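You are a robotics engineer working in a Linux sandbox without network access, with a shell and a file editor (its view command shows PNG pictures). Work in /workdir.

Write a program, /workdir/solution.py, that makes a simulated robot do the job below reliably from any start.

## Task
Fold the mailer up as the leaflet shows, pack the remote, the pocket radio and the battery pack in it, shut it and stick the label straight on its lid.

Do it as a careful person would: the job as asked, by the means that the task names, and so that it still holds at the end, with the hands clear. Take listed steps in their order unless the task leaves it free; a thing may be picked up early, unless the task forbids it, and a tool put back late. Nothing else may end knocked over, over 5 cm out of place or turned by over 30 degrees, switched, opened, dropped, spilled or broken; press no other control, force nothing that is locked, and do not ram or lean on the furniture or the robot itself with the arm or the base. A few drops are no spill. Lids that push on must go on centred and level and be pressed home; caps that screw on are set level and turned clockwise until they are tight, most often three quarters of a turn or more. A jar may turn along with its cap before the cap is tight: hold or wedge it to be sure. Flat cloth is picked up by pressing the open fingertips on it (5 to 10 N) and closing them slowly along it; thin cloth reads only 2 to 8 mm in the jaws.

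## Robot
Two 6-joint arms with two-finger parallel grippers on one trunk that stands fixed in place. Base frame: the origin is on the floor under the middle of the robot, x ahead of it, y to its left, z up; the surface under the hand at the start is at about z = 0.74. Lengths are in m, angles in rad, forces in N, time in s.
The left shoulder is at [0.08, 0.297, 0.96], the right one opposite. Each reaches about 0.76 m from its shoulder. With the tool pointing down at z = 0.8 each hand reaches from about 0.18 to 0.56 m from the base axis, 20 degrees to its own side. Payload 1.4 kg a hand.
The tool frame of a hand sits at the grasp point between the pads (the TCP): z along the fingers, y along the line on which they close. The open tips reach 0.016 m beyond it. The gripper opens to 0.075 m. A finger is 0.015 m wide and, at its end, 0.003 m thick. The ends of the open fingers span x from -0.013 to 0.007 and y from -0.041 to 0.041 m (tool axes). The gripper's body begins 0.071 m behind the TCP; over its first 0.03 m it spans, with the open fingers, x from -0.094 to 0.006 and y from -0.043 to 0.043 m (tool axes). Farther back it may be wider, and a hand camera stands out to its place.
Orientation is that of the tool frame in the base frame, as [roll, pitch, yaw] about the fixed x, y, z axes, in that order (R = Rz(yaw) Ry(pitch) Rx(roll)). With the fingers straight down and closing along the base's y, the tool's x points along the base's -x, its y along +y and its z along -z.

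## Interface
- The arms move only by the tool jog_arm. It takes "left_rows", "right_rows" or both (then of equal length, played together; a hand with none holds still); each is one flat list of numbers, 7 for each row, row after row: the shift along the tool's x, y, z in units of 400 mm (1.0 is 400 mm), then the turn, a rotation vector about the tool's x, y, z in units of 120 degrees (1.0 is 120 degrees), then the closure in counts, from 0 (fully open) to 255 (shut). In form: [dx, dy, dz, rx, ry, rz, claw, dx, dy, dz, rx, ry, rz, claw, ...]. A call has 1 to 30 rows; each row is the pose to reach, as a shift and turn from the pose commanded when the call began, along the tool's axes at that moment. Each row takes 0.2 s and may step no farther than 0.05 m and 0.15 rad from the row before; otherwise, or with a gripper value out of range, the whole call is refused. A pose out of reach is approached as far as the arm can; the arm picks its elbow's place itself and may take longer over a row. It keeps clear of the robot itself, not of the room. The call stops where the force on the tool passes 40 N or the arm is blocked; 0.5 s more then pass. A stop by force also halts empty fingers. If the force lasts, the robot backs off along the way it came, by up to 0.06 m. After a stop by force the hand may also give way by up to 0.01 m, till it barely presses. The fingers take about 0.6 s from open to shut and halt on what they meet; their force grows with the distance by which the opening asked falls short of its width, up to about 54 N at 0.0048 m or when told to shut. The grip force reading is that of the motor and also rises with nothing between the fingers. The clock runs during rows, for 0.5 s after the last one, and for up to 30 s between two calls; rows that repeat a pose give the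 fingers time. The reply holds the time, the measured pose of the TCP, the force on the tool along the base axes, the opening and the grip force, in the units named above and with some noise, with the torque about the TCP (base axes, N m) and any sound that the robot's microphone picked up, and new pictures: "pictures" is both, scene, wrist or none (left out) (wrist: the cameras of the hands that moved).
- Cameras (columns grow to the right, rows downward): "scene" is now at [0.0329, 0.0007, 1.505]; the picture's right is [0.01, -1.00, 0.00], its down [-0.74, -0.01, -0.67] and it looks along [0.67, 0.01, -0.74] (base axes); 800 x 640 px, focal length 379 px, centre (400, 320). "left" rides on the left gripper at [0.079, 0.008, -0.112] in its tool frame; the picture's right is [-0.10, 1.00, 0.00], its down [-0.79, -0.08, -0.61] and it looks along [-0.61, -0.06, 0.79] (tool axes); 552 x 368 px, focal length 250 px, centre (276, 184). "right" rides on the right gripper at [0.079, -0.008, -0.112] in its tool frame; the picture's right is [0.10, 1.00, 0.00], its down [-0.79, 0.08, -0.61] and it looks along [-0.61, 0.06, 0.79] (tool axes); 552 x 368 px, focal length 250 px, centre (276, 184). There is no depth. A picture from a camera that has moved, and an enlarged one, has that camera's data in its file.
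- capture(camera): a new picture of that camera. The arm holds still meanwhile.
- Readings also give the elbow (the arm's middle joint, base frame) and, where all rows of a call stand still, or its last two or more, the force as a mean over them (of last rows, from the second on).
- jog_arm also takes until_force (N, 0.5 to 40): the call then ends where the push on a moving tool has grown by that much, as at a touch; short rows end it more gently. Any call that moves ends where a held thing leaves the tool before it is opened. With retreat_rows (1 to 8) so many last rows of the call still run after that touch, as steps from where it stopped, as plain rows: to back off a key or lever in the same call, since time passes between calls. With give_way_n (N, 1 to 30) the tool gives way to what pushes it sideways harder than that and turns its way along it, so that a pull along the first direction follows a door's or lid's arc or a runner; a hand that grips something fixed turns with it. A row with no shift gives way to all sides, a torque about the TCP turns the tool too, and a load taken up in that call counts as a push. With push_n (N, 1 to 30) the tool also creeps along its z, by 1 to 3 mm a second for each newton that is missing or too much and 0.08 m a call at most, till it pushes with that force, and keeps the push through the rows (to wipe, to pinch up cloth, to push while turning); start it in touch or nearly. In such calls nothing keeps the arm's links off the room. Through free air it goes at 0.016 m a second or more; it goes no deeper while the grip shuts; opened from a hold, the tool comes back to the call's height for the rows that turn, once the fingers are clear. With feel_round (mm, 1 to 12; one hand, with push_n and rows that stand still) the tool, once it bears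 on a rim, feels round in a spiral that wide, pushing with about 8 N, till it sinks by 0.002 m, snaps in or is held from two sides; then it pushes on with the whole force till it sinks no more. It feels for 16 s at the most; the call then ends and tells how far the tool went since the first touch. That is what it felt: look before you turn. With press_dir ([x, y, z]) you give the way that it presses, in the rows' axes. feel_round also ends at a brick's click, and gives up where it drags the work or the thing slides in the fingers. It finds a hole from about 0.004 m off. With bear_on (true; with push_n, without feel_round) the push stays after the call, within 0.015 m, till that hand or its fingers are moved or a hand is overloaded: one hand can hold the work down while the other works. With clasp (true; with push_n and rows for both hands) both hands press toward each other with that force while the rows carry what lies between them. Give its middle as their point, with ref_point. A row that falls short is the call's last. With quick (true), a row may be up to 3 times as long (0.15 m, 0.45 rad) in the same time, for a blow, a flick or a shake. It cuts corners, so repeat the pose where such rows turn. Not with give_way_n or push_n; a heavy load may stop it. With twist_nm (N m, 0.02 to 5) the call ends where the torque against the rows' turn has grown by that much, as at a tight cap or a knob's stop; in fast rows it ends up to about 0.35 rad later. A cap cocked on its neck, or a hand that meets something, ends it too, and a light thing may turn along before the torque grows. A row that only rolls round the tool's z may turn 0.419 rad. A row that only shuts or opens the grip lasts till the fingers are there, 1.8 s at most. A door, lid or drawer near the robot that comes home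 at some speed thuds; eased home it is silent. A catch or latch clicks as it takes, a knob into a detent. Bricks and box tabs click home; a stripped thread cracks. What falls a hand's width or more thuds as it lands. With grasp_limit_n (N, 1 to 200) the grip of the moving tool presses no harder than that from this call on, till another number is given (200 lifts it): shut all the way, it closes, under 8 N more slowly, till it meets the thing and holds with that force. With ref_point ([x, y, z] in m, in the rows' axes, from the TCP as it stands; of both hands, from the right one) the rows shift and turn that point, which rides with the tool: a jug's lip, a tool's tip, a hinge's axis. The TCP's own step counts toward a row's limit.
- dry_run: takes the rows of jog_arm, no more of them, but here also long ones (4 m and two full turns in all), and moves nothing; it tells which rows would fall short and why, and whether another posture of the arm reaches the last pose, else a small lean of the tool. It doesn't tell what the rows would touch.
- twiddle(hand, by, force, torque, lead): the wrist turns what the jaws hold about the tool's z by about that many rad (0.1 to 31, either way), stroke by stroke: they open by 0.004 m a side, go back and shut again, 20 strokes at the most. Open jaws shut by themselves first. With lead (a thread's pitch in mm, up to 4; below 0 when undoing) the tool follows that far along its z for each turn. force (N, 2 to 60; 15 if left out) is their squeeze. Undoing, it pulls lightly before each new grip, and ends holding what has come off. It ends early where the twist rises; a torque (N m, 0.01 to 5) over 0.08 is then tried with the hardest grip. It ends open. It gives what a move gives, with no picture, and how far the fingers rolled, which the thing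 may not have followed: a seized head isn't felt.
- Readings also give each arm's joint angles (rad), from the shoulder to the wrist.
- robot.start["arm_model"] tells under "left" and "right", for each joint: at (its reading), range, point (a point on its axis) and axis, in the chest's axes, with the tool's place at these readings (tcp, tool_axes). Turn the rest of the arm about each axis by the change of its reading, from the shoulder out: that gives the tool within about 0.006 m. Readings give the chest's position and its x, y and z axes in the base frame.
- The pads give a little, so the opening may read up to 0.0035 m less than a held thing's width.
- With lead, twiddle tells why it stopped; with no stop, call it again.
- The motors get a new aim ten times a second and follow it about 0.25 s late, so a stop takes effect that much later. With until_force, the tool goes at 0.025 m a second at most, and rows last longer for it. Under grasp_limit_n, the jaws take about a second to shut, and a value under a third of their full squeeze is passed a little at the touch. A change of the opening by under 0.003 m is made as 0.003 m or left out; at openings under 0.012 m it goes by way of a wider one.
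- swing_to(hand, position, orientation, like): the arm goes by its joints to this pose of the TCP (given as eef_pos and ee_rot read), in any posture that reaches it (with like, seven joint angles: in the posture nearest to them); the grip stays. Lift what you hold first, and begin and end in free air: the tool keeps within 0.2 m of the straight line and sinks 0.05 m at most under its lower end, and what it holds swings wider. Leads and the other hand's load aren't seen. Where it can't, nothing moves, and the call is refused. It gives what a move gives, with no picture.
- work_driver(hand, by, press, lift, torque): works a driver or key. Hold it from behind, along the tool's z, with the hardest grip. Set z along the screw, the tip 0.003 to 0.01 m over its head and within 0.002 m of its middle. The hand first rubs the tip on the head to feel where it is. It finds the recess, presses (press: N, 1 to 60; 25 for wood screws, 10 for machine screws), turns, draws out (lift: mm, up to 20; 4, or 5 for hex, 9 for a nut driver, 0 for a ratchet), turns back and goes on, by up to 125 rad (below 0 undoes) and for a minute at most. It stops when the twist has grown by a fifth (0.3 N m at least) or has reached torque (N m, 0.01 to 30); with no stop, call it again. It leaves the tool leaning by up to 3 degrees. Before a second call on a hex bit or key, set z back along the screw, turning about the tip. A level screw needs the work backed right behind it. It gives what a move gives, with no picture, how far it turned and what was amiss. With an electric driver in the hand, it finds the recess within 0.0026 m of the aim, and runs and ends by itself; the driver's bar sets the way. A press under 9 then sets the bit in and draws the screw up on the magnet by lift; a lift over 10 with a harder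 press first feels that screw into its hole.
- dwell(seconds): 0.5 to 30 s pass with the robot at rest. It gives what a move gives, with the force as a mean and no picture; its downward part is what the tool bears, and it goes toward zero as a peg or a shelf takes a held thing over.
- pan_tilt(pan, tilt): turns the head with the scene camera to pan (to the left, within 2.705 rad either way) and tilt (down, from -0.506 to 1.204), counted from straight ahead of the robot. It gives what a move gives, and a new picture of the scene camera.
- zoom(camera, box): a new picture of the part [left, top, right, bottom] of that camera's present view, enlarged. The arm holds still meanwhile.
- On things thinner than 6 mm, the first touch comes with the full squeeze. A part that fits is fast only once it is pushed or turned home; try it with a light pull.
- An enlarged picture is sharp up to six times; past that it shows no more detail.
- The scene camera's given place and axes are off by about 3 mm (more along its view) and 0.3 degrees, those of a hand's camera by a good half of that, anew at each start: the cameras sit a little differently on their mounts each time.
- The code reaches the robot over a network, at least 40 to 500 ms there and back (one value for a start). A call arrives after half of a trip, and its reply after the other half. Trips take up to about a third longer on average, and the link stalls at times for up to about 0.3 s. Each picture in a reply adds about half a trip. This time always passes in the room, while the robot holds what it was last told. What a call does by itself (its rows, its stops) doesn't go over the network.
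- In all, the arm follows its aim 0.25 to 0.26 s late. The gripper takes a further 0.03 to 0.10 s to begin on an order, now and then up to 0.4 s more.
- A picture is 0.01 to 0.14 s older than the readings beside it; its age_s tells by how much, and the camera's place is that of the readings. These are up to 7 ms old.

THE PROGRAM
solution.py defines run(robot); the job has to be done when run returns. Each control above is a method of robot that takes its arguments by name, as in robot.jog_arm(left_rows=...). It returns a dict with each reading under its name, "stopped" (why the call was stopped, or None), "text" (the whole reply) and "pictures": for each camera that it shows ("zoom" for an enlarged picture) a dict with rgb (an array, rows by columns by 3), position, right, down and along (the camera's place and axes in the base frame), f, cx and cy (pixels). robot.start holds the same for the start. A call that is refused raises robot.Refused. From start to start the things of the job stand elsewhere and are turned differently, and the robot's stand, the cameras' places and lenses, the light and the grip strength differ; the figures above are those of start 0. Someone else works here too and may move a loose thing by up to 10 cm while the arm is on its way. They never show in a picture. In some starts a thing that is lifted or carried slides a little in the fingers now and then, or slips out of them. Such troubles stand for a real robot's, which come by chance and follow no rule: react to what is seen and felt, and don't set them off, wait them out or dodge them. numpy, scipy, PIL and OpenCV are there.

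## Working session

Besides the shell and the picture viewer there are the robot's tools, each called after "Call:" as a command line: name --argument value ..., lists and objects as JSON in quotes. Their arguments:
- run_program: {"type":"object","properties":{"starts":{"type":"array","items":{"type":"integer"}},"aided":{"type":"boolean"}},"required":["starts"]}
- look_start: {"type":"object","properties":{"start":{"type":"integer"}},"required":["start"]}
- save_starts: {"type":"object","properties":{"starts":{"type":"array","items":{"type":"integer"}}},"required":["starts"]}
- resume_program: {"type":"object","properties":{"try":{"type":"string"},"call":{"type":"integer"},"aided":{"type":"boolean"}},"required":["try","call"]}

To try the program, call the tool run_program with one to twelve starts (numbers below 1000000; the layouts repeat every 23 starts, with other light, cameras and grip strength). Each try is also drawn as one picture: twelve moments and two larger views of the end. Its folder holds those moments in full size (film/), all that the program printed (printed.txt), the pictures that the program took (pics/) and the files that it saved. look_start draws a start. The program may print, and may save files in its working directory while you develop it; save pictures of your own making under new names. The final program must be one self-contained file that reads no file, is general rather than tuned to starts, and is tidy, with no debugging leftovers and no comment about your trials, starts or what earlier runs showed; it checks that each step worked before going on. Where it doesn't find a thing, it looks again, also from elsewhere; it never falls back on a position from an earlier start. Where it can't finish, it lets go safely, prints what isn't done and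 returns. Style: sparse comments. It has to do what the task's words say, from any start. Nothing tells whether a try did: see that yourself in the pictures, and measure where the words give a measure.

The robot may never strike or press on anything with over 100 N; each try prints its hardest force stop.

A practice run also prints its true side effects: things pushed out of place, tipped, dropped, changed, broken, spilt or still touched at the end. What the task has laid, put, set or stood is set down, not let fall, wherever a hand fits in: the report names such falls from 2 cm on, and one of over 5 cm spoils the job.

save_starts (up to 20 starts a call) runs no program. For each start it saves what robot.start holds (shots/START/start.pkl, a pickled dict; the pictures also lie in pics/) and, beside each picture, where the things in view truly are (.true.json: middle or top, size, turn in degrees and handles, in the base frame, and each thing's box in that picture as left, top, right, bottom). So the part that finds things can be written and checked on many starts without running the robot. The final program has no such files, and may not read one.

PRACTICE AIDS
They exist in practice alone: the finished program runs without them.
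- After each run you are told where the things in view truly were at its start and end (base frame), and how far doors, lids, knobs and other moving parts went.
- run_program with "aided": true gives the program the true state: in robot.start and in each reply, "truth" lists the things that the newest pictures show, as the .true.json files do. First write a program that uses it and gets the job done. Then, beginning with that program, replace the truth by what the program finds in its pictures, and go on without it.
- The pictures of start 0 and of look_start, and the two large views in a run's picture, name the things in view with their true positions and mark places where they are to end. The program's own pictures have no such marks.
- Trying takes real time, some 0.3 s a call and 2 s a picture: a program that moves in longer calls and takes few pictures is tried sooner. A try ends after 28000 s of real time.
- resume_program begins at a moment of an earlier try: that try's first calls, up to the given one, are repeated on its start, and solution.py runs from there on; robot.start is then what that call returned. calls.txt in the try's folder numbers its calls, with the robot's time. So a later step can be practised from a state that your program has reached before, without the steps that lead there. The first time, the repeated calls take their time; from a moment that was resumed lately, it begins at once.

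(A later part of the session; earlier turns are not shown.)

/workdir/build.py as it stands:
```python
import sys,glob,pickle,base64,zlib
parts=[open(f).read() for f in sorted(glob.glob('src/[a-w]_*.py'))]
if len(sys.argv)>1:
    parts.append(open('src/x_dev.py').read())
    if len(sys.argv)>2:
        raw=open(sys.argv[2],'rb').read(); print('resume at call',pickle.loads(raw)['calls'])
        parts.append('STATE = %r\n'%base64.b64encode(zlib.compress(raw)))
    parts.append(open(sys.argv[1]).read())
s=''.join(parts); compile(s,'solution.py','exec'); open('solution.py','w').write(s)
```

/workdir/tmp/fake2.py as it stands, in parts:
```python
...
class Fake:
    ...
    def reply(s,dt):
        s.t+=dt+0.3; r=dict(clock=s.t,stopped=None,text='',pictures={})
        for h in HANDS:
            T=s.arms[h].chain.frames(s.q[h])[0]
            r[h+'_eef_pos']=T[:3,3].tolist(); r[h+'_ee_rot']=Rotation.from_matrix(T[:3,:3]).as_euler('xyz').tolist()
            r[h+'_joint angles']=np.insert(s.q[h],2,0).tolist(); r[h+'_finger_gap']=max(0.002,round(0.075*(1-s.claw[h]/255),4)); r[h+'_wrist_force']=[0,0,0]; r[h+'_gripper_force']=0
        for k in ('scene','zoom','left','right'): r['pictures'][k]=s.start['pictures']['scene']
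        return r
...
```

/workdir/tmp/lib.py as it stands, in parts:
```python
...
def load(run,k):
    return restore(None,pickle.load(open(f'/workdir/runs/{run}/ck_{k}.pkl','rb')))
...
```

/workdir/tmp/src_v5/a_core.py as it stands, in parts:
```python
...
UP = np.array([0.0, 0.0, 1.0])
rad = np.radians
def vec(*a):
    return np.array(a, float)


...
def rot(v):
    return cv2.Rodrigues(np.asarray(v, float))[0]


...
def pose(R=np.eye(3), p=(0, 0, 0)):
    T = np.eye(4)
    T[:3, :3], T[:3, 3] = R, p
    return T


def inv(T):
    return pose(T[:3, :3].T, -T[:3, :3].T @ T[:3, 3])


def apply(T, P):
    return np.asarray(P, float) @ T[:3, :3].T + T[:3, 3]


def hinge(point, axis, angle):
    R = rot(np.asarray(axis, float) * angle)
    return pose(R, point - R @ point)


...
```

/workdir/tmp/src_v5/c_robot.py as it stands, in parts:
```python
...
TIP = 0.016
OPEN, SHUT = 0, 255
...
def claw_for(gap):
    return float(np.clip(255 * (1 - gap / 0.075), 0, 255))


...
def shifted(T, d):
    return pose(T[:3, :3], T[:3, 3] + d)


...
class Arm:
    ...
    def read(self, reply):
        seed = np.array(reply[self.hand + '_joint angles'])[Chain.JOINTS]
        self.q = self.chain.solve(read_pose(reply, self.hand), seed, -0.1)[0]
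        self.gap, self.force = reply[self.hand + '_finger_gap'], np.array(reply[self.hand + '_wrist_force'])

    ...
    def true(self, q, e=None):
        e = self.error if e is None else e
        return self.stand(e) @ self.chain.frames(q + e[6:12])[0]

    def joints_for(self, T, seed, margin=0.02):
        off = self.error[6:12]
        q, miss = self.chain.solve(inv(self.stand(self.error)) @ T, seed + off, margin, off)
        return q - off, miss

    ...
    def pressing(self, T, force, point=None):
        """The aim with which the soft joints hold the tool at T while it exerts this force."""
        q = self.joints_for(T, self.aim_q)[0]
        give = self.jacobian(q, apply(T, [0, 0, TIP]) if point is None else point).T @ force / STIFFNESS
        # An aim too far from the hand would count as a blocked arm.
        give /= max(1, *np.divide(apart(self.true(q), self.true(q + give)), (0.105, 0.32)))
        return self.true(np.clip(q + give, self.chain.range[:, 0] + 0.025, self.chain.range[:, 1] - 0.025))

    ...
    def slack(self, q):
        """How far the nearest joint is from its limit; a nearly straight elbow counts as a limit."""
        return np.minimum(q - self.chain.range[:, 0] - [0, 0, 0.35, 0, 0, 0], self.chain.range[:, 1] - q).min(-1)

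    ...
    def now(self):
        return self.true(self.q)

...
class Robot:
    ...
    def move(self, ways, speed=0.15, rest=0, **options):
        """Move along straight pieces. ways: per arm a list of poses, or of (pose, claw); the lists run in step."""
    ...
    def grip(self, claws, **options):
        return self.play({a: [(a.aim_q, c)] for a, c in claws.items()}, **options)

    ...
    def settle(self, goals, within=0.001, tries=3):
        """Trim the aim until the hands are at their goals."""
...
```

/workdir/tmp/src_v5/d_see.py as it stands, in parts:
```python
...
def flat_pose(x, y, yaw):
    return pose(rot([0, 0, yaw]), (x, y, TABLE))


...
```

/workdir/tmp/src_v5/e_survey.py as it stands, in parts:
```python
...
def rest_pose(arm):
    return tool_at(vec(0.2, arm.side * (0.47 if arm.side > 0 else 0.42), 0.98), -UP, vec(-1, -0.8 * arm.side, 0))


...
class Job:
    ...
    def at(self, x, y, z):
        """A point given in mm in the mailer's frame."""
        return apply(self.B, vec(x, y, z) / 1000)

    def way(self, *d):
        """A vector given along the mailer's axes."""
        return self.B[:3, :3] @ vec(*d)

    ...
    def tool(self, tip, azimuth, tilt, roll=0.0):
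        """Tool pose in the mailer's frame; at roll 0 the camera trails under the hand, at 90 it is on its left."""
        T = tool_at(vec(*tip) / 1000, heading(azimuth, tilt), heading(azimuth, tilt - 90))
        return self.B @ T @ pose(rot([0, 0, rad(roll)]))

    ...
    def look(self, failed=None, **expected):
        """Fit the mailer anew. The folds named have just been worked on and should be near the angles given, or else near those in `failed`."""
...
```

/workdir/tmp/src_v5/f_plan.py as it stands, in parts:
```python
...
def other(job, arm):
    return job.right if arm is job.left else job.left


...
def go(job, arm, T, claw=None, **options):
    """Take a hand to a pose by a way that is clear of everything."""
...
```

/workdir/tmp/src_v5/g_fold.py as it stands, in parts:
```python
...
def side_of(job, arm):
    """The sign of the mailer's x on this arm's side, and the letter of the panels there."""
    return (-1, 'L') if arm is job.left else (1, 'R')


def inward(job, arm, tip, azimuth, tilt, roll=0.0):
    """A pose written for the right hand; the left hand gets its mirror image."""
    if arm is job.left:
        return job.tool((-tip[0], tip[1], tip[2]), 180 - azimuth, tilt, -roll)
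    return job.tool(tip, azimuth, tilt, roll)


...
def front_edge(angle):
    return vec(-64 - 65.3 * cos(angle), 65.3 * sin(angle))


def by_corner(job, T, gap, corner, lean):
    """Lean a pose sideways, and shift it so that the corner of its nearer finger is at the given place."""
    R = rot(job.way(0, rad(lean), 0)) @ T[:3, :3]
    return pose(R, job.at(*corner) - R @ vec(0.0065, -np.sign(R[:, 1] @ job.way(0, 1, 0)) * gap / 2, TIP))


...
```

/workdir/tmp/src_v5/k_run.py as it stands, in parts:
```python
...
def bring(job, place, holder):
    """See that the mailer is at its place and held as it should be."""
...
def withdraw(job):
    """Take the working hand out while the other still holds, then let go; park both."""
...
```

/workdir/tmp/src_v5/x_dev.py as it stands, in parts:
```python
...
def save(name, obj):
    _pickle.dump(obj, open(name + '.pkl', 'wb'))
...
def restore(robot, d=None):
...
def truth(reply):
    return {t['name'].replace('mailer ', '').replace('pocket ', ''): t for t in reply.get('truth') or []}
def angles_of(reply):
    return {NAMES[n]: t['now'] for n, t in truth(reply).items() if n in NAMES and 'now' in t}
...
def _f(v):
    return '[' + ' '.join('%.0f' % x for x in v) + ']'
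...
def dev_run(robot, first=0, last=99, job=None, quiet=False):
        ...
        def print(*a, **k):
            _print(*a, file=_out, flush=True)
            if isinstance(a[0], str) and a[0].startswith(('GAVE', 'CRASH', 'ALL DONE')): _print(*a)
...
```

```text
truly, at the start (base frame, m): mailer middle [0.37, -0.042, 0.741], turned -70.0 degrees; remote middle [0.383, 0.291, 0.748], turned -82.0 degrees; mailer inside top [0.374, -0.04, 0.743], turned -70.0 degrees; pocket radio middle [0.279, 0.259, 0.749], turned -178.0 degrees; battery pack middle [0.551, 0.278, 0.748], turned -56.0 degrees; label middle [0.483, -0.35, 0.815], turned -106.0 degrees; mailer left inner wall middle [0.299, 0.153, 0.741], turned to 0.0 degrees (shut 90.0, open 0.0); mailer left wall top middle [0.311, 0.12, 0.741], turned to 0.0 degrees (shut 90.0, open 0.0); mailer left outer wall middle [0.323, 0.086, 0.741], turned to 0.0 degrees (shut 90.0, open 0.0); mailer left back ear middle [0.415, 0.112, 0.741], turned to 0.0 degrees (shut 90.0, open 0.0); mailer left lid wing middle [0.511, 0.134, 0.741], turned to 0.0 degrees (shut 90.0, open 0.0); mailer left front ear middle [0.236, 0.046, 0.741], turned to -0.0 degrees (shut 90.0, open 0.0); mailer back wall middle [0.461, -0.008, 0.741], turned to -0.0 degrees (shut 90.0, open 0.0); label feeder middle [0.508, -0.357, 0.777], turned -106.0 degrees; mailer lid middle [0.55, 0.024, 0.741], turned to 0.0 degrees (shut 90.0, open 0.0); mailer right front ear middle [0.325, -0.195, 0.741], turned to -0.0 degrees (shut 90.0, open 0.0)
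truly, at the end (base frame, m): mailer middle [0.41, 0.001, 0.742], turned -85.0 degrees; remote middle [0.438, 0.34, 0.748], turned -90.0 degrees; mailer inside top [0.414, 0.001, 0.743], turned -85.0 degrees; pocket radio middle [0.299, 0.463, 0.749], turned 180.0 degrees; battery pack middle [0.355, 0.363, 0.748], turned -90.0 degrees; label middle [0.483, -0.35, 0.815], turned -106.0 degrees; mailer front wall middle [0.314, -0.007, 0.742], turned to 0.5 degrees (shut 90.0, open 0.0); mailer right front ear middle [0.326, -0.135, 0.742], turned to 0.4 degrees (shut 90.0, open 0.0); mailer right outer wall middle [0.421, -0.134, 0.742], turned to 0.3 degrees (shut 90.0, open 0.0); mailer right wall top middle [0.424, -0.17, 0.742], turned to -0.1 degrees (shut 90.0, open 0.0); mailer left front ear middle [0.304, 0.121, 0.742], turned to 0.4 degrees (shut 90.0, open 0.0); mailer right inner wall middle [0.427, -0.205, 0.742], turned to 0.1 degrees (shut 90.0, open 0.0); mailer left outer wall middle [0.398, 0.137, 0.742], turned to 0.2 degrees (shut 90.0, open 0.0); mailer back wall middle [0.506, 0.009, 0.742], turned to -0.1 degrees (shut 90.0, open 0.0); mailer right back ear middle [0.515, -0.119, 0.742], turned to 0.2 degrees (shut 90.0, open 0.0); mailer left wall top middle [0.395, 0.172, 0.742], turned to 0.4 degrees (shut 90.0, open 0.0)
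truly, parts that move: mailer left inner wall turns from 90 (shut) to 0 (open) degrees: 0 at the start, 0 to 0.1 on the way, -0 at the end; mailer left wall top turns from 90 (shut) to 0 (open) degrees: 0 at the start, -0.1 to 0.8 on the way, 0.4 at the end; mailer left outer wall turns from 90 (shut) to 0 (open) degrees: 0 at the start, 0 to 0.3 on the way, 0.2 at the end; mailer left back ear turns from 90 (shut) to 0 (open) degrees: 0 at the start, 0 to 0 on the way, 0 at the end; mailer left lid wing turns from 90 (shut) to 0 (open) degrees: 0 at the start, 0 to 0 on the way, 0 at the end; mailer left front ear turns from 90 (shut) to 0 (open) degrees: -0 at the start, -0 to 0.4 on the way, 0.4 at the end; mailer back wall turns from 90 (shut) to 0 (open) degrees: -0 at the start, -0.1 to 0.2 on the way, -0.1 at the end; mailer lid turns from 90 (shut) to 0 (open) degrees: 0 at the start, 0 to 0 on the way, 0 at the end

start 15: the program ran to its end; ended at 436 s after 212 calls; force stops 0; side effects: none; picture: runs/059_start15/film.png
truly, at the start (base frame, m): mailer middle [0.49, 0.039, 0.741], turned 37.0 degrees; remote middle [0.481, 0.398, 0.748], turned -100.0 degrees; mailer inside top [0.488, 0.042, 0.743], turned 37.0 degrees; pocket radio middle [0.605, 0.378, 0.749], turned -82.0 degrees; battery pack middle [0.603, 0.478, 0.748], turned 123.0 degrees; label middle [0.436, -0.329, 0.815], turned -82.0 degrees; mailer left inner wall middle [0.325, -0.086, 0.741], turned to 0.0 degrees (shut 90.0, open 0.0); mailer left wall top middle [0.353, -0.065, 0.741], turned to 0.0 degrees (shut 90.0, open 0.0); mailer left back ear middle [0.33, 0.037, 0.741], turned to 0.0 degrees (shut 90.0, open 0.0); mailer left outer wall middle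 [0.382, -0.043, 0.741], turned to -0.0 degrees (shut 90.0, open 0.0); mailer left lid wing middle [0.282, 0.122, 0.741], turned to 0.0 degrees (shut 90.0, open 0.0); mailer left front ear middle [0.445, -0.115, 0.741], turned to -0.0 degrees (shut 90.0, open 0.0); mailer back wall middle [0.432, 0.116, 0.741], turned to -0.0 degrees (shut 90.0, open 0.0); mailer lid middle [0.375, 0.191, 0.741], turned to -0.0 degrees (shut 90.0, open 0.0); mailer front wall middle [0.549, -0.038, 0.741], turned to 0.0 degrees (shut 90.0, open 0.0); label feeder middle [0.461, -0.325, 0.777], turned -82.0 degrees
truly, at the end (base frame, m): mailer middle [0.515, 0.031, 0.742], turned -84.0 degrees; remote middle [0.454, 0.415, 0.748], turned -180.0 degrees; mailer inside top [0.519, 0.032, 0.743], turned -84.0 degrees; pocket radio middle [0.414, 0.519, 0.749], turned -90.0 degrees; battery pack middle [0.603, 0.478, 0.748], turned 123.0 degrees; mailer front wall middle [0.419, 0.022, 0.742], turned to 1.3 degrees (shut 90.0, open 0.0); mailer right front ear middle [0.433, -0.106, 0.742], turned to 0.1 degrees (shut 90.0, open 0.0); mailer right outer wall middle [0.528, -0.104, 0.742], turned to 0.2 degrees (shut 90.0, open 0.0); mailer right wall top middle [0.532, -0.14, 0.742], turned to -0.1 degrees (shut 90.0, open 0.0); mailer left front ear middle [0.408, 0.15, 0.742], turned to 0.1 degrees (shut 90.0, open 0.0); mailer right inner wall middle [0.535, -0.175, 0.742], turned to 0.0 degrees (shut 90.0, open 0.0); mailer left outer wall middle [0.502, 0.167, 0.742], turned to 0.0 degrees (shut 90.0, open 0.0); mailer back wall middle [0.611, 0.041, 0.742], turned to -0.0 degrees (shut 90.0, open 0.0); mailer left wall top middle [0.498, 0.202, 0.742], turned to -0.1 degrees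 (shut 90.0, open 0.0); mailer left back ear middle [0.597, 0.168, 0.742], turned to 0.2 degrees (shut 90.0, open 0.0); mailer left inner wall middle [0.495, 0.237, 0.742], turned to 0.1 degrees (shut 90.0, open 0.0)
truly, parts that move: mailer left inner wall turns from 90 (shut) to 0 (open) degrees: 0 at the start, 0 to 0.4 on the way, 0.1 at the end; mailer left wall top turns from 90 (shut) to 0 (open) degrees: 0 at the start, -0.2 to 0.2 on the way, -0.1 at the end; mailer left back ear turns from 90 (shut) to 0 (open) degrees: 0 at the start, 0 to 0.2 on the way, 0.2 at the end; mailer left outer wall turns from 90 (shut) to 0 (open) degrees: -0 at the start, -0.1 to 0.1 on the way, 0 at the end; mailer left lid wing turns from 90 (shut) to 0 (open) degrees: 0 at the start, 0 to 0.2 on the way, 0.2 at the end; mailer left front ear turns from 90 (shut) to 0 (open) degrees: -0 at the start, -0 to 0.1 on the way, 0.1 at the end; mailer back wall turns from 90 (shut) to 0 (open) degrees: -0 at the start, -0.1 to -0 on the way, -0 at the end; mailer lid turns from 90 (shut) to 0 (open) degrees: -0 at the start, -0 to -0 on the way, -0 at the end

start 6: the program ran to its end; ended at 394 s after 199 calls; force stops 2, the hardest at 40 N; side effects: none; picture: runs/059_start6/film.png
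truly, at the start (base frame, m): mailer middle [0.459, -0.134, 0.741], turned -34.0 degrees; remote middle [0.408, 0.365, 0.748], turned -96.0 degrees; mailer inside top [0.462, -0.131, 0.743], turned -34.0 degrees; pocket radio middle [0.323, 0.372, 0.749], turned 76.0 degrees; battery pack middle [0.583, 0.234, 0.748], turned 78.0 degrees; label middle [0.461, -0.424, 0.815], turned -114.0 degrees; mailer left back ear middle [0.405, 0.017, 0.741], turned to 0.0 degrees (shut 90.0, open 0.0); mailer left inner wall middle [0.287, -0.019, 0.741], turned to 0.0 degrees (shut 90.0, open 0.0); mailer left lid wing middle [0.47, 0.091, 0.741], turned to 0.0 degrees (shut 90.0, open 0.0); mailer left wall top middle [0.317, -0.038, 0.741], turned to 0.0 degrees (shut 90.0, open 0.0); mailer left outer wall middle [0.346, -0.058, 0.741], turned to 0.0 degrees (shut 90.0, open 0.0); label feeder middle [0.485, -0.435, 0.777], turned -114.0 degrees; mailer back wall middle [0.513, -0.054, 0.741], turned to -0.0 degrees (shut 90.0, open 0.0); mailer left front ear middle [0.299, -0.141, 0.741], turned to -0.0 degrees (shut 90.0, open 0.0); mailer lid middle [0.566, 0.025, 0.741], turned to -0.0 degrees (shut 90.0, open 0.0); mailer front wall middle [0.406, -0.214, 0.741], turned to 0.0 degrees (shut 90.0, open 0.0)
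truly, at the end (base frame, m): mailer middle [0.484, -0.002, 0.742], turned -82.0 degrees; remote middle [0.444, 0.391, 0.748], turned -89.0 degrees; mailer inside top [0.488, -0.002, 0.743], turned -82.0 degrees; pocket radio middle [0.323, 0.372, 0.749], turned 76.0 degrees; battery pack middle [0.52, 0.281, 0.748], turned 47.0 degrees; label middle [0.461, -0.424, 0.815], turned -114.0 degrees; label feeder middle [0.485, -0.435, 0.777], turned -114.0 degrees; mailer right front ear middle [0.407, -0.143, 0.742], turned to 0.3 degrees (shut 90.0, open 0.0); mailer left inner wall middle [0.456, 0.203, 0.742], turned to 0.1 degrees (shut 90.0, open 0.0); mailer right inner wall middle [0.512, -0.207, 0.742], turned to 0.3 degrees (shut 90.0, open 0.0)
truly, parts that move: mailer left back ear turns from 90 (shut) to 0 (open) degrees: 0 at the start, 0 to 0.1 on the way, 0.1 at the end; mailer left inner wall turns from 90 (shut) to 0 (open) degrees: 0 at the start, 0 to 0.3 on the way, 0.1 at the end; mailer left lid wing turns from 90 (shut) to 0 (open) degrees: 0 at the start, 0 to 0 on the way, 0 at the end; mailer left wall top turns from 90 (shut) to 0 (open) degrees: 0 at the start, -0.2 to 0.2 on the way, 0.1 at the end; mailer left outer wall turns from 90 (shut) to 0 (open) degrees: 0 at the start, 0 to 0.1 on the way, 0 at the end; mailer back wall turns from 90 (shut) to 0 (open) degrees: -0 at the start, -0.1 to 0.2 on the way, -0 at the end; mailer left front ear turns from 90 (shut) to 0 (open) degrees: -0 at the start, -0 to 0.1 on the way, -0 at the end; mailer lid turns from 90 (shut) to 0 (open) degrees: -0 at the start, -0 to -0 on the way, 0 at the end
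```

```bash
cd /workdir; for k in A G B C H D E F; do grep -H "TRIAL $k" runs/059_*/log.txt | sed -e 's/runs.059_start//' -e 's/.log.txt:TRIAL//' | cut -c1-80 | sort -n; done
```

```text
1 A f0 0.1 p -132 -3.6 -> F 0 gap 58.2 0N slid 16 18 
6 A f0 0.1 p -125 -0.6 -> F 13 gap 62.1 16N slid 19 19 
7 A f0 0.1 p -134 -3.3 -> F 0 gap 58.7 0N slid 8 9 
9 A f0 0.1 p -134 -2.5 -> F 13 gap 61.6 16N slid 12 13 
11 A f0 1.1 p -129 -1.7 -> F 14 gap 61.5 10N slid 10 10 
12 A f0 -0.0 p -128 -3.2 -> F 0 gap 59.2 0N slid 12 13 
14 A trouble a hand met something
15 A f0 0.3 p -136 -3.1 -> F 14 gap 61.1 10N slid 7 9 
16 A f0 0.1 p -133 -3.3 -> F 12 gap 61.4 14N slid 4 6 
19 A f0 -0.0 p -133 -2.6 -> F 0 gap 58.8 0N slid 10 11 
21 A f0 0.1 p -134 -1.6 -> F 14 gap 62.1 15N slid 2 3 
22 A f0 0.1 p -135 -4.0 -> F 13 gap 60.8 14N slid 12 13 
1 G f0 0.1 p -127 -3.0 -> F 13 gap 61.3 10N slid 15 17 
6 G f0 0.0 p -108 -0.5 -> F 0 gap 57.4 0N slid 35 40 
7 G f0 0.1 p -130 -2.3 -> F 1 gap 60.1 0N slid 16 17 
9 G f0 -0.0 p -128 -1.6 -> F 14 gap 60.9 12N slid 13 16 
11 G f0 0.9 p -127 -1.5 -> F 15 gap 60.2 7N slid 12 16 
12 G f0 -0.0 p -130 -2.1 -> F 0 gap 58.6 0N slid 10 12 
14 G f0 0.2 p -126 -1.6 -> F 15 gap 62.2 15N slid 10 11 
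15 G f0 1.4 p -131 -2.5 -> F 15 gap 61.6 15N slid 9 12 
16 G f0 0.1 p -127 -3.0 -> F 13 gap 61.1 12N slid 5 7 
19 G f0 0.2 p -130 -2.1 -> F 0 gap 58.8 0N slid 10 14 
21 G f0 0.0 p -125 -1.5 -> F 0 gap 59.4 0N slid 10 13 
22 G f0 0.1 p -129 -3.0 -> F 14 gap 62.3 16N slid 11 13 
1 B f0 0.1 p -131 -3.3 -> F 0 gap 59.4 0N slid 14 16 
6 B f0 -0.0 p -125 -0.6 -> F 0 gap 57.7 0N slid 21 24 
7 B f0 0.1 p -133 -3.1 -> F 0 gap 58.5 0N slid 7 9 
9 B trouble a hand met something
11 B f0 0.1 p -132 -1.3 -> F 1 gap 58.3 0N slid 12 14 
12 B f0 0.0 p -133 -2.8 -> F 0 gap 57.6 0N slid 9 11 
14 B f0 -0.0 p -130 -1.8 -> F 1 gap 58.5 0N slid 9 12 
15 B f0 -0.0 p -133 -3.4 -> F 0 gap 58.8 0N slid 10 12 
16 B f0 0.1 p -130 -3.5 -> F 12 gap 61.1 11N slid 18 19 
19 B f0 0.1 p -131 -2.1 -> F 0 gap 58.3 0N slid 11 13 
21 B f0 0.1 p -132 -1.8 -> F 0 gap 58.9 0N slid 7 8 
22 B f0 0.0 p -134 -4.1 -> F 13 gap 61.6 12N slid 12 13 
1 C f0 0.0 p -127 -3.0 -> F 0 gap 58.1 0N slid 14 18 
6 C trouble a hand met something
7 C f0 0.7 p -129 -2.6 -> F 0 gap 57.5 0N slid 6 8 
9 C f0 -0.0 p -128 -1.6 -> F 0 gap 58.7 0N slid 13 16 
11 C f0 0.1 p -125 -1.5 -> F 0 gap 58.0 0N slid 11 21 
12 C f0 0.1 p -130 -2.4 -> F 0 gap 57.9 0N slid 10 14 
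14 C f0 0.0 p -129 -1.7 -> F 13 gap 61.6 16N slid 16 20 
15 C f0 0.8 p -130 -2.9 -> F 14 gap 61.6 17N slid 8 11 
16 C trouble a hand met something
19 C f0 0.2 p -130 -2.2 -> F 0 gap 58.1 0N slid 9 12 
21 C f0 0.1 p -127 -1.5 -> F 0 gap 58.0 0N slid 22 24 
22 C f0 0.0 p -129 -2.9 -> F 0 gap 59.8 0N slid 14 18 
1 H trouble a hand met something
6 H f0 0.1 p -123 -0.1 -> F 0 gap 59.4 0N slid 18 22 
7 H f0 1.2 p -134 -3.1 -> F 1 gap 58.7 0N slid 11 12 
9 H f0 -0.0 p -130 -1.7 -> F 0 gap 57.6 0N slid 12 15 
11 H f0 1.2 p -131 -1.5 -> F 1 gap 58.5 0N slid 12 14 
12 H f0 0.1 p -133 -3.0 -> F 1 gap 58.6 0N slid 4 5 
14 H f0 0.2 p -132 -2.6 -> F 1 gap 58.5 0N slid 15 16 
15 H f0 0.5 p -132 -3.2 -> F 1 gap 58.5 0N slid 9 11 
16 H f0 0.4 p -126 -3.1 -> F 0 gap 59.2 0N slid 13 15 
19 H f0 0.1 p -133 -2.4 -> F 1 gap 58.6 0N slid 9 11 
21 H f0 0.1 p -129 -2.5 -> F 0 gap 59.4 0N slid 16 18 
22 H f0 0.1 p -133 -3.0 -> F 0 gap 58.3 0N slid 11 14 
1 D f0 0.1 p -128 -3.0 -> F 0 gap 58.0 0N slid 16 19 
6 D f0 1.1 p -108 -0.5 -> F 9 gap 61.2 12N slid 33 54 
7 D f0 -0.0 p -130 -2.5 -> F 1 gap 58.2 0N slid 5 7 
9 D f0 0.2 p -127 -1.1 -> F 1 gap 57.2 0N slid 15 16 
11 D f0 0.0 p -128 -1.0 -> F 1 gap 57.5 0N slid 12 14 
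12 D f0 0.0 p -129 -2.0 -> F 0 gap 57.9 0N slid 10 13 
14 D f0 0.2 p -128 -1.5 -> F 0 gap 59.4 0N slid 16 20 
15 D f0 0.0 p -130 -2.8 -> F 0 gap 57.5 0N slid 9 12 
16 D f0 0.1 p -128 -2.4 -> F 13 gap 61.4 16N slid 4 7 
19 D f0 0.1 p -130 -1.7 -> F 0 gap 58.1 0N slid 13 16 
21 D f0 0.1 p -126 -1.7 -> F 0 gap 58.9 0N slid 18 22 
22 D f0 0.4 p -128 -2.8 -> F 14 gap 61.9 17N slid 6 9 
1 E trouble a hand met something
6 E f0 -0.0 p -123 -1.1 -> F 13 gap 62.9 20N slid 20 24 
7 E trouble a hand met something
9 E f0 0.1 p -128 -2.5 -> F 13 gap 62.0 17N slid 8 10 
11 E trouble a hand met something
12 E trouble a hand met something
14 E f0 0.8 p -130 -2.2 -> F 15 gap 62.2 19N slid 16 16 
15 E f0 0.5 p -133 -4.0 -> F 16 gap 63.7 14N slid 10 10 
16 E f0 0.1 p -128 -6.1 -> F 12 gap 61.8 16N slid 16 19 
19 E f0 -0.0 p -132 -3.0 -> F 0 gap 58.3 0N slid 11 14 
21 E trouble a hand met something
22 E trouble a hand met something
1 F f0 0.2 p -130 -2.8 -> F 0 gap 57.7 0N slid 12 16 
6 F trouble a hand met something
7 F f0 -0.0 p -132 -2.6 -> F 0 gap 59.1 0N slid 11 14 
9 F f0 0.1 p -128 -1.5 -> F 0 gap 57.4 0N slid 7 10 
11 F f0 0.1 p -128 -1.3 -> F 0 gap 58.3 0N slid 9 12 
12 F f0 0.1 p -129 -2.7 -> F 0 gap 58.6 0N slid 9 11 
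14 F f0 0.1 p -125 -1.4 -> F 0 gap 58.2 0N slid 10 13 
15 F f0 0.5 p -131 -2.7 -> F 0 gap 58.2 0N slid 13 16 
16 F f0 0.2 p -126 -3.2 -> F 12 gap 60.5 9N slid 7 16 
19 F f0 0.1 p -130 -2.1 -> F 13 gap 61.2 11N slid 12 14 
21 F trouble a hand met something
22 F f0 0.1 p -129 -2.9 -> F 14 gap 60.8 10N slid 7 9 
```

```bash
cd /workdir; cat tmp/lib.py; cat > tmp/c3.py <<'EOF'
import sys,re,pickle
exec(open('/workdir/tmp/lib.py').read())
for run in sys.argv[1:]:
    job=restore(None,pickle.load(open(f'runs/{run}/ck_2.pkl','rb'))); log={l['n']:l for l in pickle.load(open(f'runs/{run}/log.pkl','rb'))}
    arm=job.right; print(run)
    T=open(f'runs/{run}/log.txt').read().split('== STEP 2')[1].split('== STEP 3')[0]
    for m in re.finditer(r'^(\d+) (down|touch|pressed|squeezed|lifted)',T,re.M):
        l=log[int(m[1])]; r=l['right']; N=arm.true(r['q']); A=arm.true(r['aim_q']); tr=truth(l); 
        B=flat_pose(*tr['mailer']['centre'][:2],rad(tr['mailer']['yaw']))
        s=-np.sign(N[:3,1]@B[:3,1]); near,far=(apply(inv(B)@N,[0.0065,k*s*r['gap']/2,TIP])*1e3 for k in (1,-1))
        ang=lambda M: np.degrees(np.arcsin(s*M[2,1]))
        print(m[1],m[2][:5],'gap %.1f %2.0fN'%(r['gap']*1e3,r['grip']),'near %.1f %.1f far %.1f %.1f'%(near[1],near[2],far[1],far[2]),'ang %.1f aim %.1f'%(ang(N),ang(A)),'F',_f(r['F']@B[:3,:3]),'wall %.1f'%angles_of(l)['front'])
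EOF
python3 tmp/c3.py 058_start12 058_start19 | head -100
```

```text
import glob,pickle,sys,time
exec(''.join(open(f).read() for f in sorted(glob.glob('/workdir/src/[a-w]_*.py'))))
np.set_printoptions(precision=4,suppress=True,linewidth=170)
def mk(cls,d):
    o=cls.__new__(cls); o.__dict__.update(d); return o
def sheet(ims,cols,size,name='/workdir/tmp/v.png'):
    S=[cv2.resize(np.ascontiguousarray(i),size,interpolation=cv2.INTER_AREA) for i in ims]; S=[s if s.ndim==3 else np.dstack([s]*3) for s in S]; S+=[0*S[0]]*(-len(S)%cols)
    cv2.imwrite(name,np.vstack([np.hstack(S[i:i+cols]) for i in range(0,len(S),cols)])[...,::-1])
exec(open('/workdir/src/x_dev.py').read())
def load(run,k):
    return restore(None,pickle.load(open(f'/workdir/runs/{run}/ck_{k}.pkl','rb')))
def logof(run):
    return {e['n']:e for e in pickle.load(open(f'/workdir/runs/{run}/log.pkl','rb'))}
def bname(i):
    return 'arm%d' % i if i < 10 else 'body%d' % (i - 10) if i < 10 + len(BODY_BALLS) else 'fin%d' % ((i - 10 - len(BODY_BALLS)) % len(FINGER_BALLS))
def pairs(A,B,n=4):
    d=np.linalg.norm(A[:,None,:3]-B[None,:,:3],axis=2)-A[:,None,3]-B[None,:,3]
    return ' '.join('%s-%s:%.0f'%(bname(i),bname(j),d[i,j]*1e3) for i,j in zip(*np.unravel_index(np.argsort(d,axis=None)[:n],d.shape)))
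058_start12
45 down gap 74.6  0N near -141.2 -0.2 far -67.4 9.2 ang -7.3 aim -7.0 F [1 -2 3] wall -0.0
46 touch gap 74.6  0N near -132.3 -0.4 far -58.8 10.7 ang -8.6 aim -8.8 F [4 -5 4] wall -0.0
47 press gap 74.2  0N near -138.8 -3.9 far -64.9 -1.0 ang -2.2 aim 6.1 F [-2 4 20] wall -0.0
48 squee gap 71.0  0N near -137.9 -3.5 far -67.2 -1.2 ang -1.8 aim 6.1 F [0 3 21] wall -0.0
49 squee gap 68.5  4N near -135.9 -2.7 far -67.6 -1.2 ang -1.3 aim 7.5 F [2 -3 19] wall 0.2
50 squee gap 66.6 11N near -134.9 -1.5 far -68.5 -1.1 ang -0.3 aim 8.6 F [1 -4 19] wall 1.1
51 squee gap 60.5  0N near -133.6 0.4 far -73.2 -1.3 ang 1.6 aim 9.9 F [2 -6 20] wall 0.1
52 lifte gap 57.0  0N near -125.9 17.9 far -71.8 0.2 ang 18.0 aim 20.6 F [2 -6 18] wall 0.1
62 down gap 74.9  0N near -142.0 -0.0 far -67.8 9.2 ang -7.1 aim -6.9 F [-1 2 4] wall 0.1
63 touch gap 74.9  0N near -132.0 0.1 far -58.1 11.1 ang -8.5 aim -8.9 F [3 -4 1] wall 0.1
64 press gap 74.6  0N near -138.4 -4.3 far -64.2 1.1 ang -4.1 aim 5.2 F [0 5 22] wall 0.1
65 squee gap 71.0  0N near -138.5 -4.2 far -67.9 0.4 ang -3.7 aim 5.2 F [-0 3 22] wall 0.1
66 squee gap 67.8  0N near -136.5 -2.9 far -68.9 -0.8 ang -1.8 aim 6.6 F [1 1 19] wall 0.1
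67 squee gap 66.2  6N near -136.2 -2.9 far -70.1 -1.3 ang -1.4 aim 7.7 F [3 -3 19] wall 0.2
68 squee gap 62.7  8N near -135.3 -1.3 far -72.7 -1.1 ang -0.1 aim 9.0 F [1 -3 18] wall 0.5
69 lifte gap 56.0  0N near -128.5 17.6 far -75.3 0.4 ang 17.9 aim 20.7 F [2 -7 18] wall 0.1
79 down gap 74.6  0N near -141.4 -0.1 far -67.4 9.1 ang -7.1 aim -6.9 F [0 -0 3] wall 0.1
80 touch gap 74.6  0N near -131.2 0.1 far -57.6 11.3 ang -8.7 aim -8.9 F [-0 -0 2] wall 0.1
81 press gap 74.6  0N near -136.7 -2.8 far -62.3 -1.0 ang -1.4 aim 8.0 F [1 2 20] wall 0.1
82 squee gap 73.0  7N near -136.3 -2.6 far -63.5 -1.1 ang -1.2 aim 8.0 F [2 -1 20] wall 0.1
83 squee gap 68.5  3N near -135.1 -1.1 far -66.8 -1.4 ang 0.3 aim 9.3 F [2 -5 20] wall 2.0
84 squee gap 66.6 10N near -134.9 0.1 far -68.4 -1.1 ang 1.0 aim 10.4 F [-0 -4 18] wall 2.9
85 squee gap 61.1  0N near -133.6 2.1 far -72.6 -1.1 ang 3.0 aim 11.7 F [2 -7 19] wall 0.1
86 lifte gap 56.6  0N near -126.0 17.4 far -72.1 0.3 ang 17.6 aim 21.1 F [-0 -3 17] wall 0.1
96 down gap 74.9  0N near -141.9 -0.1 far -67.6 9.3 ang -7.2 aim -6.9 F [-1 1 4] wall 0.1
97 touch gap 74.9  0N near -131.5 -0.0 far -57.5 10.5 ang -8.1 aim -8.9 F [-1 0 2] wall 0.1
98 press gap 74.6  0N near -138.4 -4.4 far -64.3 2.4 ang -5.2 aim 4.7 F [1 4 23] wall 0.1
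99 squee gap 71.0  0N near -138.6 -4.4 far -68.1 1.7 ang -5.0 aim 4.7 F [2 2 23] wall 0.1
100 squee gap 67.8  0N near -136.6 -3.1 far -69.1 0.8 ang -3.3 aim 6.1 F [1 -0 21] wall 0.1
101 squee gap 64.6  0N near -136.9 -3.0 far -72.5 -0.7 ang -2.0 aim 7.2 F [2 0 20] wall 0.1
102 squee gap 62.1  7N near -135.6 -2.7 far -73.6 -1.6 ang -1.0 aim 8.5 F [3 -8 21] wall 0.2
103 lifte gap 56.0  0N near -127.8 18.0 far -74.6 0.6 ang 18.1 aim 21.2 F [1 -8 18] wall 0.1
111 down gap 0.0 34N near -111.5 2.4 far -111.5 2.4 ang 0.2 aim 0.2 F [-2 2 8] wall -0.0
111 down gap 0.0 34N near -111.5 2.4 far -111.5 2.4 ang 0.2 aim 0.2 F [-2 2 8] wall -0.0
117 down gap 0.0 35N near 7.5 2.8 far 7.5 2.8 ang -0.3 aim 0.2 F [-1 4 6] wall -0.0
117 down gap 0.0 35N near 7.5 2.8 far 7.5 2.8 ang -0.3 aim 0.2 F [-1 4 6] wall -0.0
124 down gap 74.9  0N near -141.9 -0.4 far -67.6 8.8 ang -7.0 aim -6.9 F [1 -2 3] wall -0.0
125 touch gap 74.9  0N near -131.9 -0.1 far -57.9 10.2 ang -7.9 aim -8.9 F [1 -2 3] wall -0.0
126 press gap 74.6  0N near -136.2 -3.0 far -61.7 -0.8 ang -1.7 aim 7.0 F [1 2 20] wall 0.0
127 squee gap 72.0  2N near -136.9 -3.3 far -65.0 -1.5 ang -1.5 aim 7.0 F [-1 2 20] wall 0.0
128 squee gap 69.4  8N near -135.1 -2.3 far -65.9 -1.4 ang -0.7 aim 8.4 F [2 -4 20] wall 0.5
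129 squee gap 65.9  7N near -135.3 -0.6 far -69.4 -1.0 ang 0.3 aim 9.4 F [1 -3 19] wall 1.6
130 squee gap 60.8  0N near -133.2 1.5 far -72.5 -0.8 ang 2.2 aim 10.8 F [1 -3 19] wall 0.1
131 lifte gap 56.3  0N near -124.8 17.3 far -71.2 0.4 ang 17.5 aim 20.8 F [3 -6 19] wall 0.1
058_start19
56 down gap 74.9  0N near -143.7 0.3 far -69.5 9.7 ang -7.2 aim -7.0 F [-0 -1 4] wall 0.1
57 touch gap 74.9  0N near -135.8 -0.0 far -61.7 9.9 ang -7.6 aim -8.9 F [2 -4 5] wall 0.0
58 press gap 74.6  0N near -142.8 -3.1 far -68.3 0.5 ang -2.8 aim 5.0 F [-0 4 23] wall 0.0
59 squee gap 71.3  0N near -142.1 -2.8 far -71.0 0.6 ang -2.8 aim 5.0 F [0 2 22] wall 0.0
60 squee gap 68.2  0N near -140.7 -1.7 far -72.6 -0.2 ang -1.2 aim 6.4 F [3 -4 20] wall 0.0
61 squee gap 66.2 12N near -139.3 -1.0 far -73.2 -0.2 ang -0.7 aim 7.5 F [2 -3 18] wall 0.7
62 squee gap 62.9 10N near -138.0 0.9 far -75.1 0.1 ang 0.7 aim 8.8 F [0 -3 18] wall 2.1
63 lifte gap 56.6  0N near -131.6 18.3 far -77.8 0.8 ang 18.0 aim 19.4 F [1 -4 16] wall 0.1
73 down gap 74.9  0N near -145.2 0.3 far -71.0 9.4 ang -7.0 aim -7.0 F [2 -1 4] wall 0.1
74 touch gap 74.9  0N near -134.8 0.3 far -60.8 10.5 ang -7.8 aim -8.9 F [3 -6 5] wall 0.0
75 press gap 74.6  0N near -142.7 -3.3 far -68.5 2.0 ang -4.0 aim 4.0 F [1 5 22] wall 0.0
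76 squee gap 71.3  0N near -142.5 -3.1 far -71.6 1.8 ang -3.9 aim 4.1 F [2 2 23] wall 0.0
77 squee gap 67.9  0N near -140.9 -2.0 far -73.3 1.3 ang -2.8 aim 5.5 F [1 -0 20] wall 0.0
78 squee gap 64.8  0N near -141.3 -1.9 far -76.7 -0.1 ang -1.5 aim 6.6 F [1 -2 20] wall 0.0
79 squee gap 63.6 15N near -139.2 -0.5 far -75.8 -0.0 ang -0.4 aim 7.9 F [1 -4 19] wall 1.1
80 lifte gap 56.6  0N near -130.8 18.1 far -77.0 0.7 ang 17.9 aim 19.5 F [0 -4 18] wall 0.0
90 down gap 74.9  0N near -145.5 0.5 far -71.3 9.6 ang -6.9 aim -7.0 F [-1 1 4] wall 0.1
91 touch gap 74.9  0N near -136.9 0.2 far -63.2 12.0 ang -9.0 aim -9.0 F [1 -1 4] wall 0.0
92 press gap 74.6  0N near -141.0 -2.2 far -66.6 -0.1 ang -1.6 aim 6.8 F [1 0 19] wall 0.0
93 squee gap 73.0  6N near -140.1 -2.1 far -67.3 -0.1 ang -1.6 aim 6.8 F [-0 0 20] wall 0.0
94 squee gap 69.6 11N near -139.3 -0.5 far -69.9 -0.6 ang 0.0 aim 8.1 F [1 -5 19] wall 1.7
95 squee gap 66.2  8N near -138.2 1.1 far -72.1 -0.1 ang 1.0 aim 9.2 F [0 -4 19] wall 2.4
96 squee gap 61.0  0N near -136.8 2.6 far -76.0 -0.1 ang 2.6 aim 10.5 F [0 -3 19] wall 0.2
97 lifte gap 56.4  0N near -129.0 17.3 far -75.2 0.4 ang 17.4 aim 19.9 F [-1 -4 18] wall 0.1
107 down gap 74.9  0N near -144.8 0.4 far -70.6 9.7 ang -7.1 aim -7.0 F [-0 0 4] wall 0.1
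108 touch gap 74.9  0N near -136.3 0.5 far -62.6 12.1 ang -8.9 aim -9.0 F [1 -2 2] wall 0.1
109 press gap 74.4  0N near -142.8 -3.6 far -69.1 4.1 ang -5.9 aim 3.6 F [2 4 26] wall 0.1
110 squee gap 71.3  0N near -142.4 -3.4 far -71.7 3.6 ang -5.6 aim 3.6 F [3 1 25] wall 0.1
111 squee gap 67.9  0N near -140.6 -2.6 far -73.2 2.1 ang -4.0 aim 5.0 F [2 0 23] wall 0.1
112 squee gap 64.6  0N near -140.8 -2.5 far -76.5 0.5 ang -2.7 aim 6.0 F [1 -0 20] wall 0.1
113 squee gap 61.4  5N near -140.5 -2.2 far -79.3 -0.4 ang -1.6 aim 7.4 F [1 -3 20] wall 0.0
114 lifte gap 56.6  0N near -132.3 17.5 far -78.4 0.5 ang 17.5 aim 20.1 F [1 -5 17] wall 0.0
122 down gap 0.0 43N near 3.2 2.8 far 3.2 2.8 ang 0.1 aim 0.2 F [-1 6 6] wall -0.0
122 down gap 0.0 43N near 3.2 2.8 far 3.2 2.8 ang 0.1 aim 0.2 F [-1 6 6] wall -0.0
129 down gap 74.9  0N near -143.3 0.5 far -69.1 10.0 ang -7.3 aim -7.0 F [1 -0 3] wall -0.0
130 touch gap 74.9  0N near -135.8 0.2 far -62.0 11.3 ang -8.6 aim -8.9 F [2 -4 3] wall -0.0
131 press gap 74.6  0N near -140.6 -2.2 far -66.2 0.1 ang -1.7 aim 5.9 F [1 3 19] wall 0.0
132 squee gap 72.2  3N near -140.2 -2.0 far -68.1 0.1 ang -1.7 aim 6.0 F [0 1 20] wall 0.3
133 squee gap 70.6 13N near -138.7 -1.0 far -68.2 -0.0 ang -0.8 aim 7.3 F [2 -4 19] wall 0.9
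134 squee gap 66.5 12N near -138.4 0.6 far -72.1 0.0 ang 0.5 aim 8.3 F [1 -3 19] wall 2.6
135 squee gap 62.9  7N near -139.0 2.2 far -76.2 0.0 ang 1.9 aim 9.7 F [1 -5 19] wall 3.2
136 lifte gap 56.9  0N near -132.0 17.9 far -77.9 0.5 ang 17.9 aim 19.6 F [2 -4 18] wall 0.1
```

```bash
cd /workdir; cat > tmp/c4.py <<'EOF'
exec(open('/workdir/tmp/lib.py').read())
for run in ('059_start7','059_start12','059_start22','059_start1','059_start14'):
    job=load(run,2); print(run,job.B[:2,3],job.right.chain.range[3:].ravel())
    for arm in (job.right,job.left):
      s=1 if arm is job.right else -1
      for roll in (-90,90):
        out=[]
        for lean in (0,8,15,22,30):
          for x in (41,):
            def turned(a): return hinge(job.at(0,-64,1.5),job.way(-1,0,0),rad(a))@by_corner(job,job.tool((0,0,0),90,3,s*roll),0.065,(s*x,-129.3,0),s*lean)
            ok=[a for a in range(0,60,2) if (lambda q,m: m<0.001 and arm.slack(q)>0.12)(*arm.joints_for(turned(a),arm.chain.at,-0.3))]
            out.append(f'{lean}:{ok[0] if ok else None}-{ok[-1] if ok else None}')
        print(' ',arm.hand,roll,*out)
EOF
python3 tmp/c4.py; grep -h -B2 trouble runs/059_*/log.txt | grep '!' | cut -c1-150
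```

```text
059_start7 [ 0.3921 -0.0027] [-1.5359  1.5359  0.0349  3.1067 -2.0595  2.0595]
  right -90 0:0-40 8:0-44 15:0-48 22:0-52 30:0-58
  right 90 0:None-None 8:None-None 15:54-56 22:54-58 30:56-58
  left -90 0:0-32 8:0-36 15:0-40 22:0-44 30:0-48
  left 90 0:None-None 8:42-42 15:40-46 22:40-50 30:40-56
059_start12 [0.4713 0.0031] [-1.5359  1.5359  0.0349  3.1067 -2.0595  2.0595]
  right -90 0:0-24 8:0-28 15:0-32 22:0-36 30:0-42
  right 90 0:None-None 8:None-None 15:None-None 22:None-None 30:None-None
  left -90 0:0-26 8:0-30 15:0-34 22:0-38 30:0-42
  left 90 0:None-None 8:None-None 15:36-40 22:34-44 30:32-48
059_start22 [0.3857 0.0714] [-1.5359  1.5359  0.0349  3.1067 -2.0595  2.0595]
  right -90 0:0-30 8:0-38 15:0-42 22:0-48 30:0-54
  right 90 0:None-None 8:None-None 15:None-None 22:None-None 30:None-None
  left -90 0:0-44 8:0-48 15:0-50 22:0-54 30:0-56
  left 90 0:32-50 8:26-52 15:20-56 22:10-58 30:0-58
059_start1 [0.3929 0.1282] [-1.5359  1.5359  0.0349  3.1067 -2.0595  2.0595]
  right -90 0:0-14 8:0-26 15:0-34 22:0-42 30:0-52
  right 90 0:None-None 8:None-None 15:None-None 22:None-None 30:None-None
  left -90 0:0-44 8:0-46 15:0-48 22:0-50 30:0-50
  left 90 0:0-48 8:0-50 15:0-52 22:0-54 30:0-56
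059_start14 [ 0.4262 -0.006 ] [-1.5359  1.5359  0.0349  3.1067 -2.0595  2.0595]
  right -90 0:0-28 8:0-34 15:0-38 22:0-42 30:0-48
  right 90 0:None-None 8:None-None 15:44-46 22:44-50 30:46-54
  left -90 0:0-26 8:0-30 15:0-34 22:0-38 30:0-42
  left 90 0:None-None 8:36-38 15:34-42 22:32-44 30:30-50
  ! 84 jog_arm ['stopped in row 4 (right hand): the force on the tool passed its limit at 40 N (the readings are from after the stop); the commanded p
  ! 201 jog_arm ['stopped in row 2 (right hand): the force on the tool passed its limit at 40 N (the readings are from after the stop); the commanded 
  ! 157 jog_arm ['stopped in row 6 (right hand): the force on the tool passed its limit at 40 N (the readings are from after the stop); the commanded 
  ! 130 jog_arm ['stopped in row 5 (right hand): the force on the tool passed its limit at 40 N (the readings are from after the stop); the commanded 
  ! 87 jog_arm ['stopped in row 2 (right hand): the force on the tool passed its limit at 40 N (the readings are from after the stop); the commanded p
  ! 137 jog_arm ['stopped in row 2 (right hand): the force on the tool passed its limit at 40 N (the readings are from after the stop); the commanded 
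  ! 115 jog_arm ['stopped in row 6 (right hand): the force on the tool passed its limit at 40 N (the readings are from after the stop); the commanded 
  ! 135 jog_arm ['stopped in row 6 (right hand): the force on the tool passed its limit at 40 N (the readings are from after the stop); the commanded 
  ! 123 jog_arm ['stopped in row 4 (right hand): the force on the tool passed its limit at 40 N (the readings are from after the stop); the commanded 
  ! 78 jog_arm ['stopped in row 3 (right hand): the force on the tool passed its limit at 40 N (the readings are from after the stop); the commanded p
  ! 190 jog_arm ['stopped in row 4 (right hand): the force on the tool passed its limit at 40 N (the readings are from after the stop); the commanded 
  ! 172 jog_arm ['stopped in row 4 (right hand): the force on the tool passed its limit at 40 N (the readings are from after the stop); the commanded 
  ! 91 jog_arm ['stopped in row 3 (right hand): the force on the tool passed its limit at 40 N (the readings are from after the stop); the commanded p
```

```bash
cd /workdir; cat > tmp/e060.py <<'EOF'
S0 = (65, ((7, 62), (15, 59)))
S1 = (69, ((5, 65.8), (10, 62.6), (15, 59)))
S2 = (68.6, ((2.5, 68.6), (5, 65.4), (7.5, 65.4), (10, 62.2), (12.5, 62.2), (15, 59)))
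VARIANTS = dict(A=(S0, 0, 20, 0), B=(S0, -10, 20, 0), C=(S1, 0, 20, 0), D=(S1, 22, 20, 0), E=(S1, -10, 20, 0), F=(S2, 0, 20, 0), G=(S0, 0, 24, 0), H=(S0, 22, 24, 1))
def trial(job, key):
    bot = job.bot
    (pre, rows), lean, fz, swap = VARIANTS[key]
    arm = job.left if (job.B[1, 3] > 0.04) != swap else job.right
    s = side_of(job, arm)[0]; cx = 0.0065 if lean >= 0 else -0.006
    def pinch(x, y, z, tilt):
        R = rot(job.way(0, rad(s * lean), 0)) @ inward(job, arm, (0, 0, 0), 90, tilt, -90)[:3, :3]
        return pose(R, job.at(s * x, y, z) - R @ vec(cx, -np.sign(R[:, 1] @ job.way(0, 1, 0)) * arm.gap / 2, TIP))
    def near_pad():
        return apply(inv(job.B) @ arm.now, [cx, -np.sign(arm.now[:3, 1] @ job.way(0, 1, 0)) * arm.gap / 2, TIP]) * 1000 * [s, 1, 1]
    def follow_pad():
        job.B = shifted(job.B, job.way(0, near_pad()[1] - edge, 0) / 1000)
    def turned(angle):
        return hinge(job.at(0, -64, 1.5), job.way(-1, 0, 0), rad(angle)) @ pinch(x, edge, 0, 3)
    def lifted(angle):
        return arm.pressing(turned(angle), job.way(0, 3, -fz), job.at(s * x, -60, 3))
    edge = front_edge(0)[0]
    go(job, other(job, arm), rest_pose(other(job, arm)))
    go(job, arm, pinch(30, -137, 35, 8), OPEN)
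    bot.move({arm: pinch(30, -137, 6, 8)})
    bot.settle({arm: pinch(30, -137, 6, 8)}, 0.002, 1)
    bot.move({arm: arm.pressing(pinch(30, -137, 0, 8), -1.5 * UP, job.at(s * 30, -137, 0))}, speed=0.04, rest=1)
    z0 = near_pad()[2]; b0 = np.array(truth(bot.reply)['mailer']['centre']); f0 = angles_of(bot.reply)['front']
    for ahead in (3, 8, 13, 18):
        bot.move({arm: arm.pressing(pinch(38 + ahead, edge + ahead, 0, 8), job.way(1.5 * s, 1.5, -1.5), job.at(s * 41, edge, 0))}, speed=0.04)
        if near_pad()[1] > edge + 1.5:
            break
    follow_pad()
    x = near_pad()[0]
    bot.move({arm: [arm.pressing(pinch(x, edge, 0, 3), job.way(0, 0.5, -4)), lifted(0)]}, speed=0.06, grasp_limit_n=28)
    p = near_pad(); b1 = np.array(truth(bot.reply)['mailer']['centre'])
    bot.move({arm: (lifted(0), claw_for(pre / 1000))}, rest=2)
    mid = f'{arm.gap * 1e3:.1f} {bot.reply[arm.hand + "_gripper_force"]:.0f}N w{angles_of(bot.reply)["front"]:.1f}'
    follow_pad()
    bot.move({arm: [(lifted(a), claw_for(g / 1000)) for a, g in rows]}, speed=0.075, heed_slips=True)
    b2 = np.array(truth(bot.reply)['mailer']['centre'])
    print(f'TRIAL {key} {arm.hand[0]} f0 {f0:.1f} p {p[1]:.0f} {p[2] - z0:.1f} {mid} -> F {angles_of(bot.reply)["front"]:.0f} gap {arm.gap * 1e3:.1f} {bot.reply[arm.hand + "_gripper_force"]:.0f}N slid {(b1 - b0)[0] * 1e3:.0f} {(b2 - b0)[0] * 1e3:.0f} {bot.reply["stopped"] or ""}')
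    bot.move({arm: (shifted(arm.now, 0.002 * UP), claw_for(0.059))})
    bot.grip({arm: OPEN}, grasp_limit_n=200)
    bot.move({arm: [shifted(arm.aim, job.way(0, -0.012, 0.015)), pinch(x, -150, 70, 0)]})
    job.look(front=1)
def run(robot):
    job = dev_run(robot, 0, 2, quiet=True)
    keys = list(VARIANTS); np.random.default_rng(int(job.B[0, 3] * 1e6)).shuffle(keys)
    for key in keys:
        try:
            bring(job, 'work', None)
            trial(job, key)
        except Trouble as t:
            print('TRIAL', key, 'trouble', t)
            withdraw(job); job.look()
    save('log', _log)
EOF
python3 build.py tmp/e060.py
```

```text
(no output)
```

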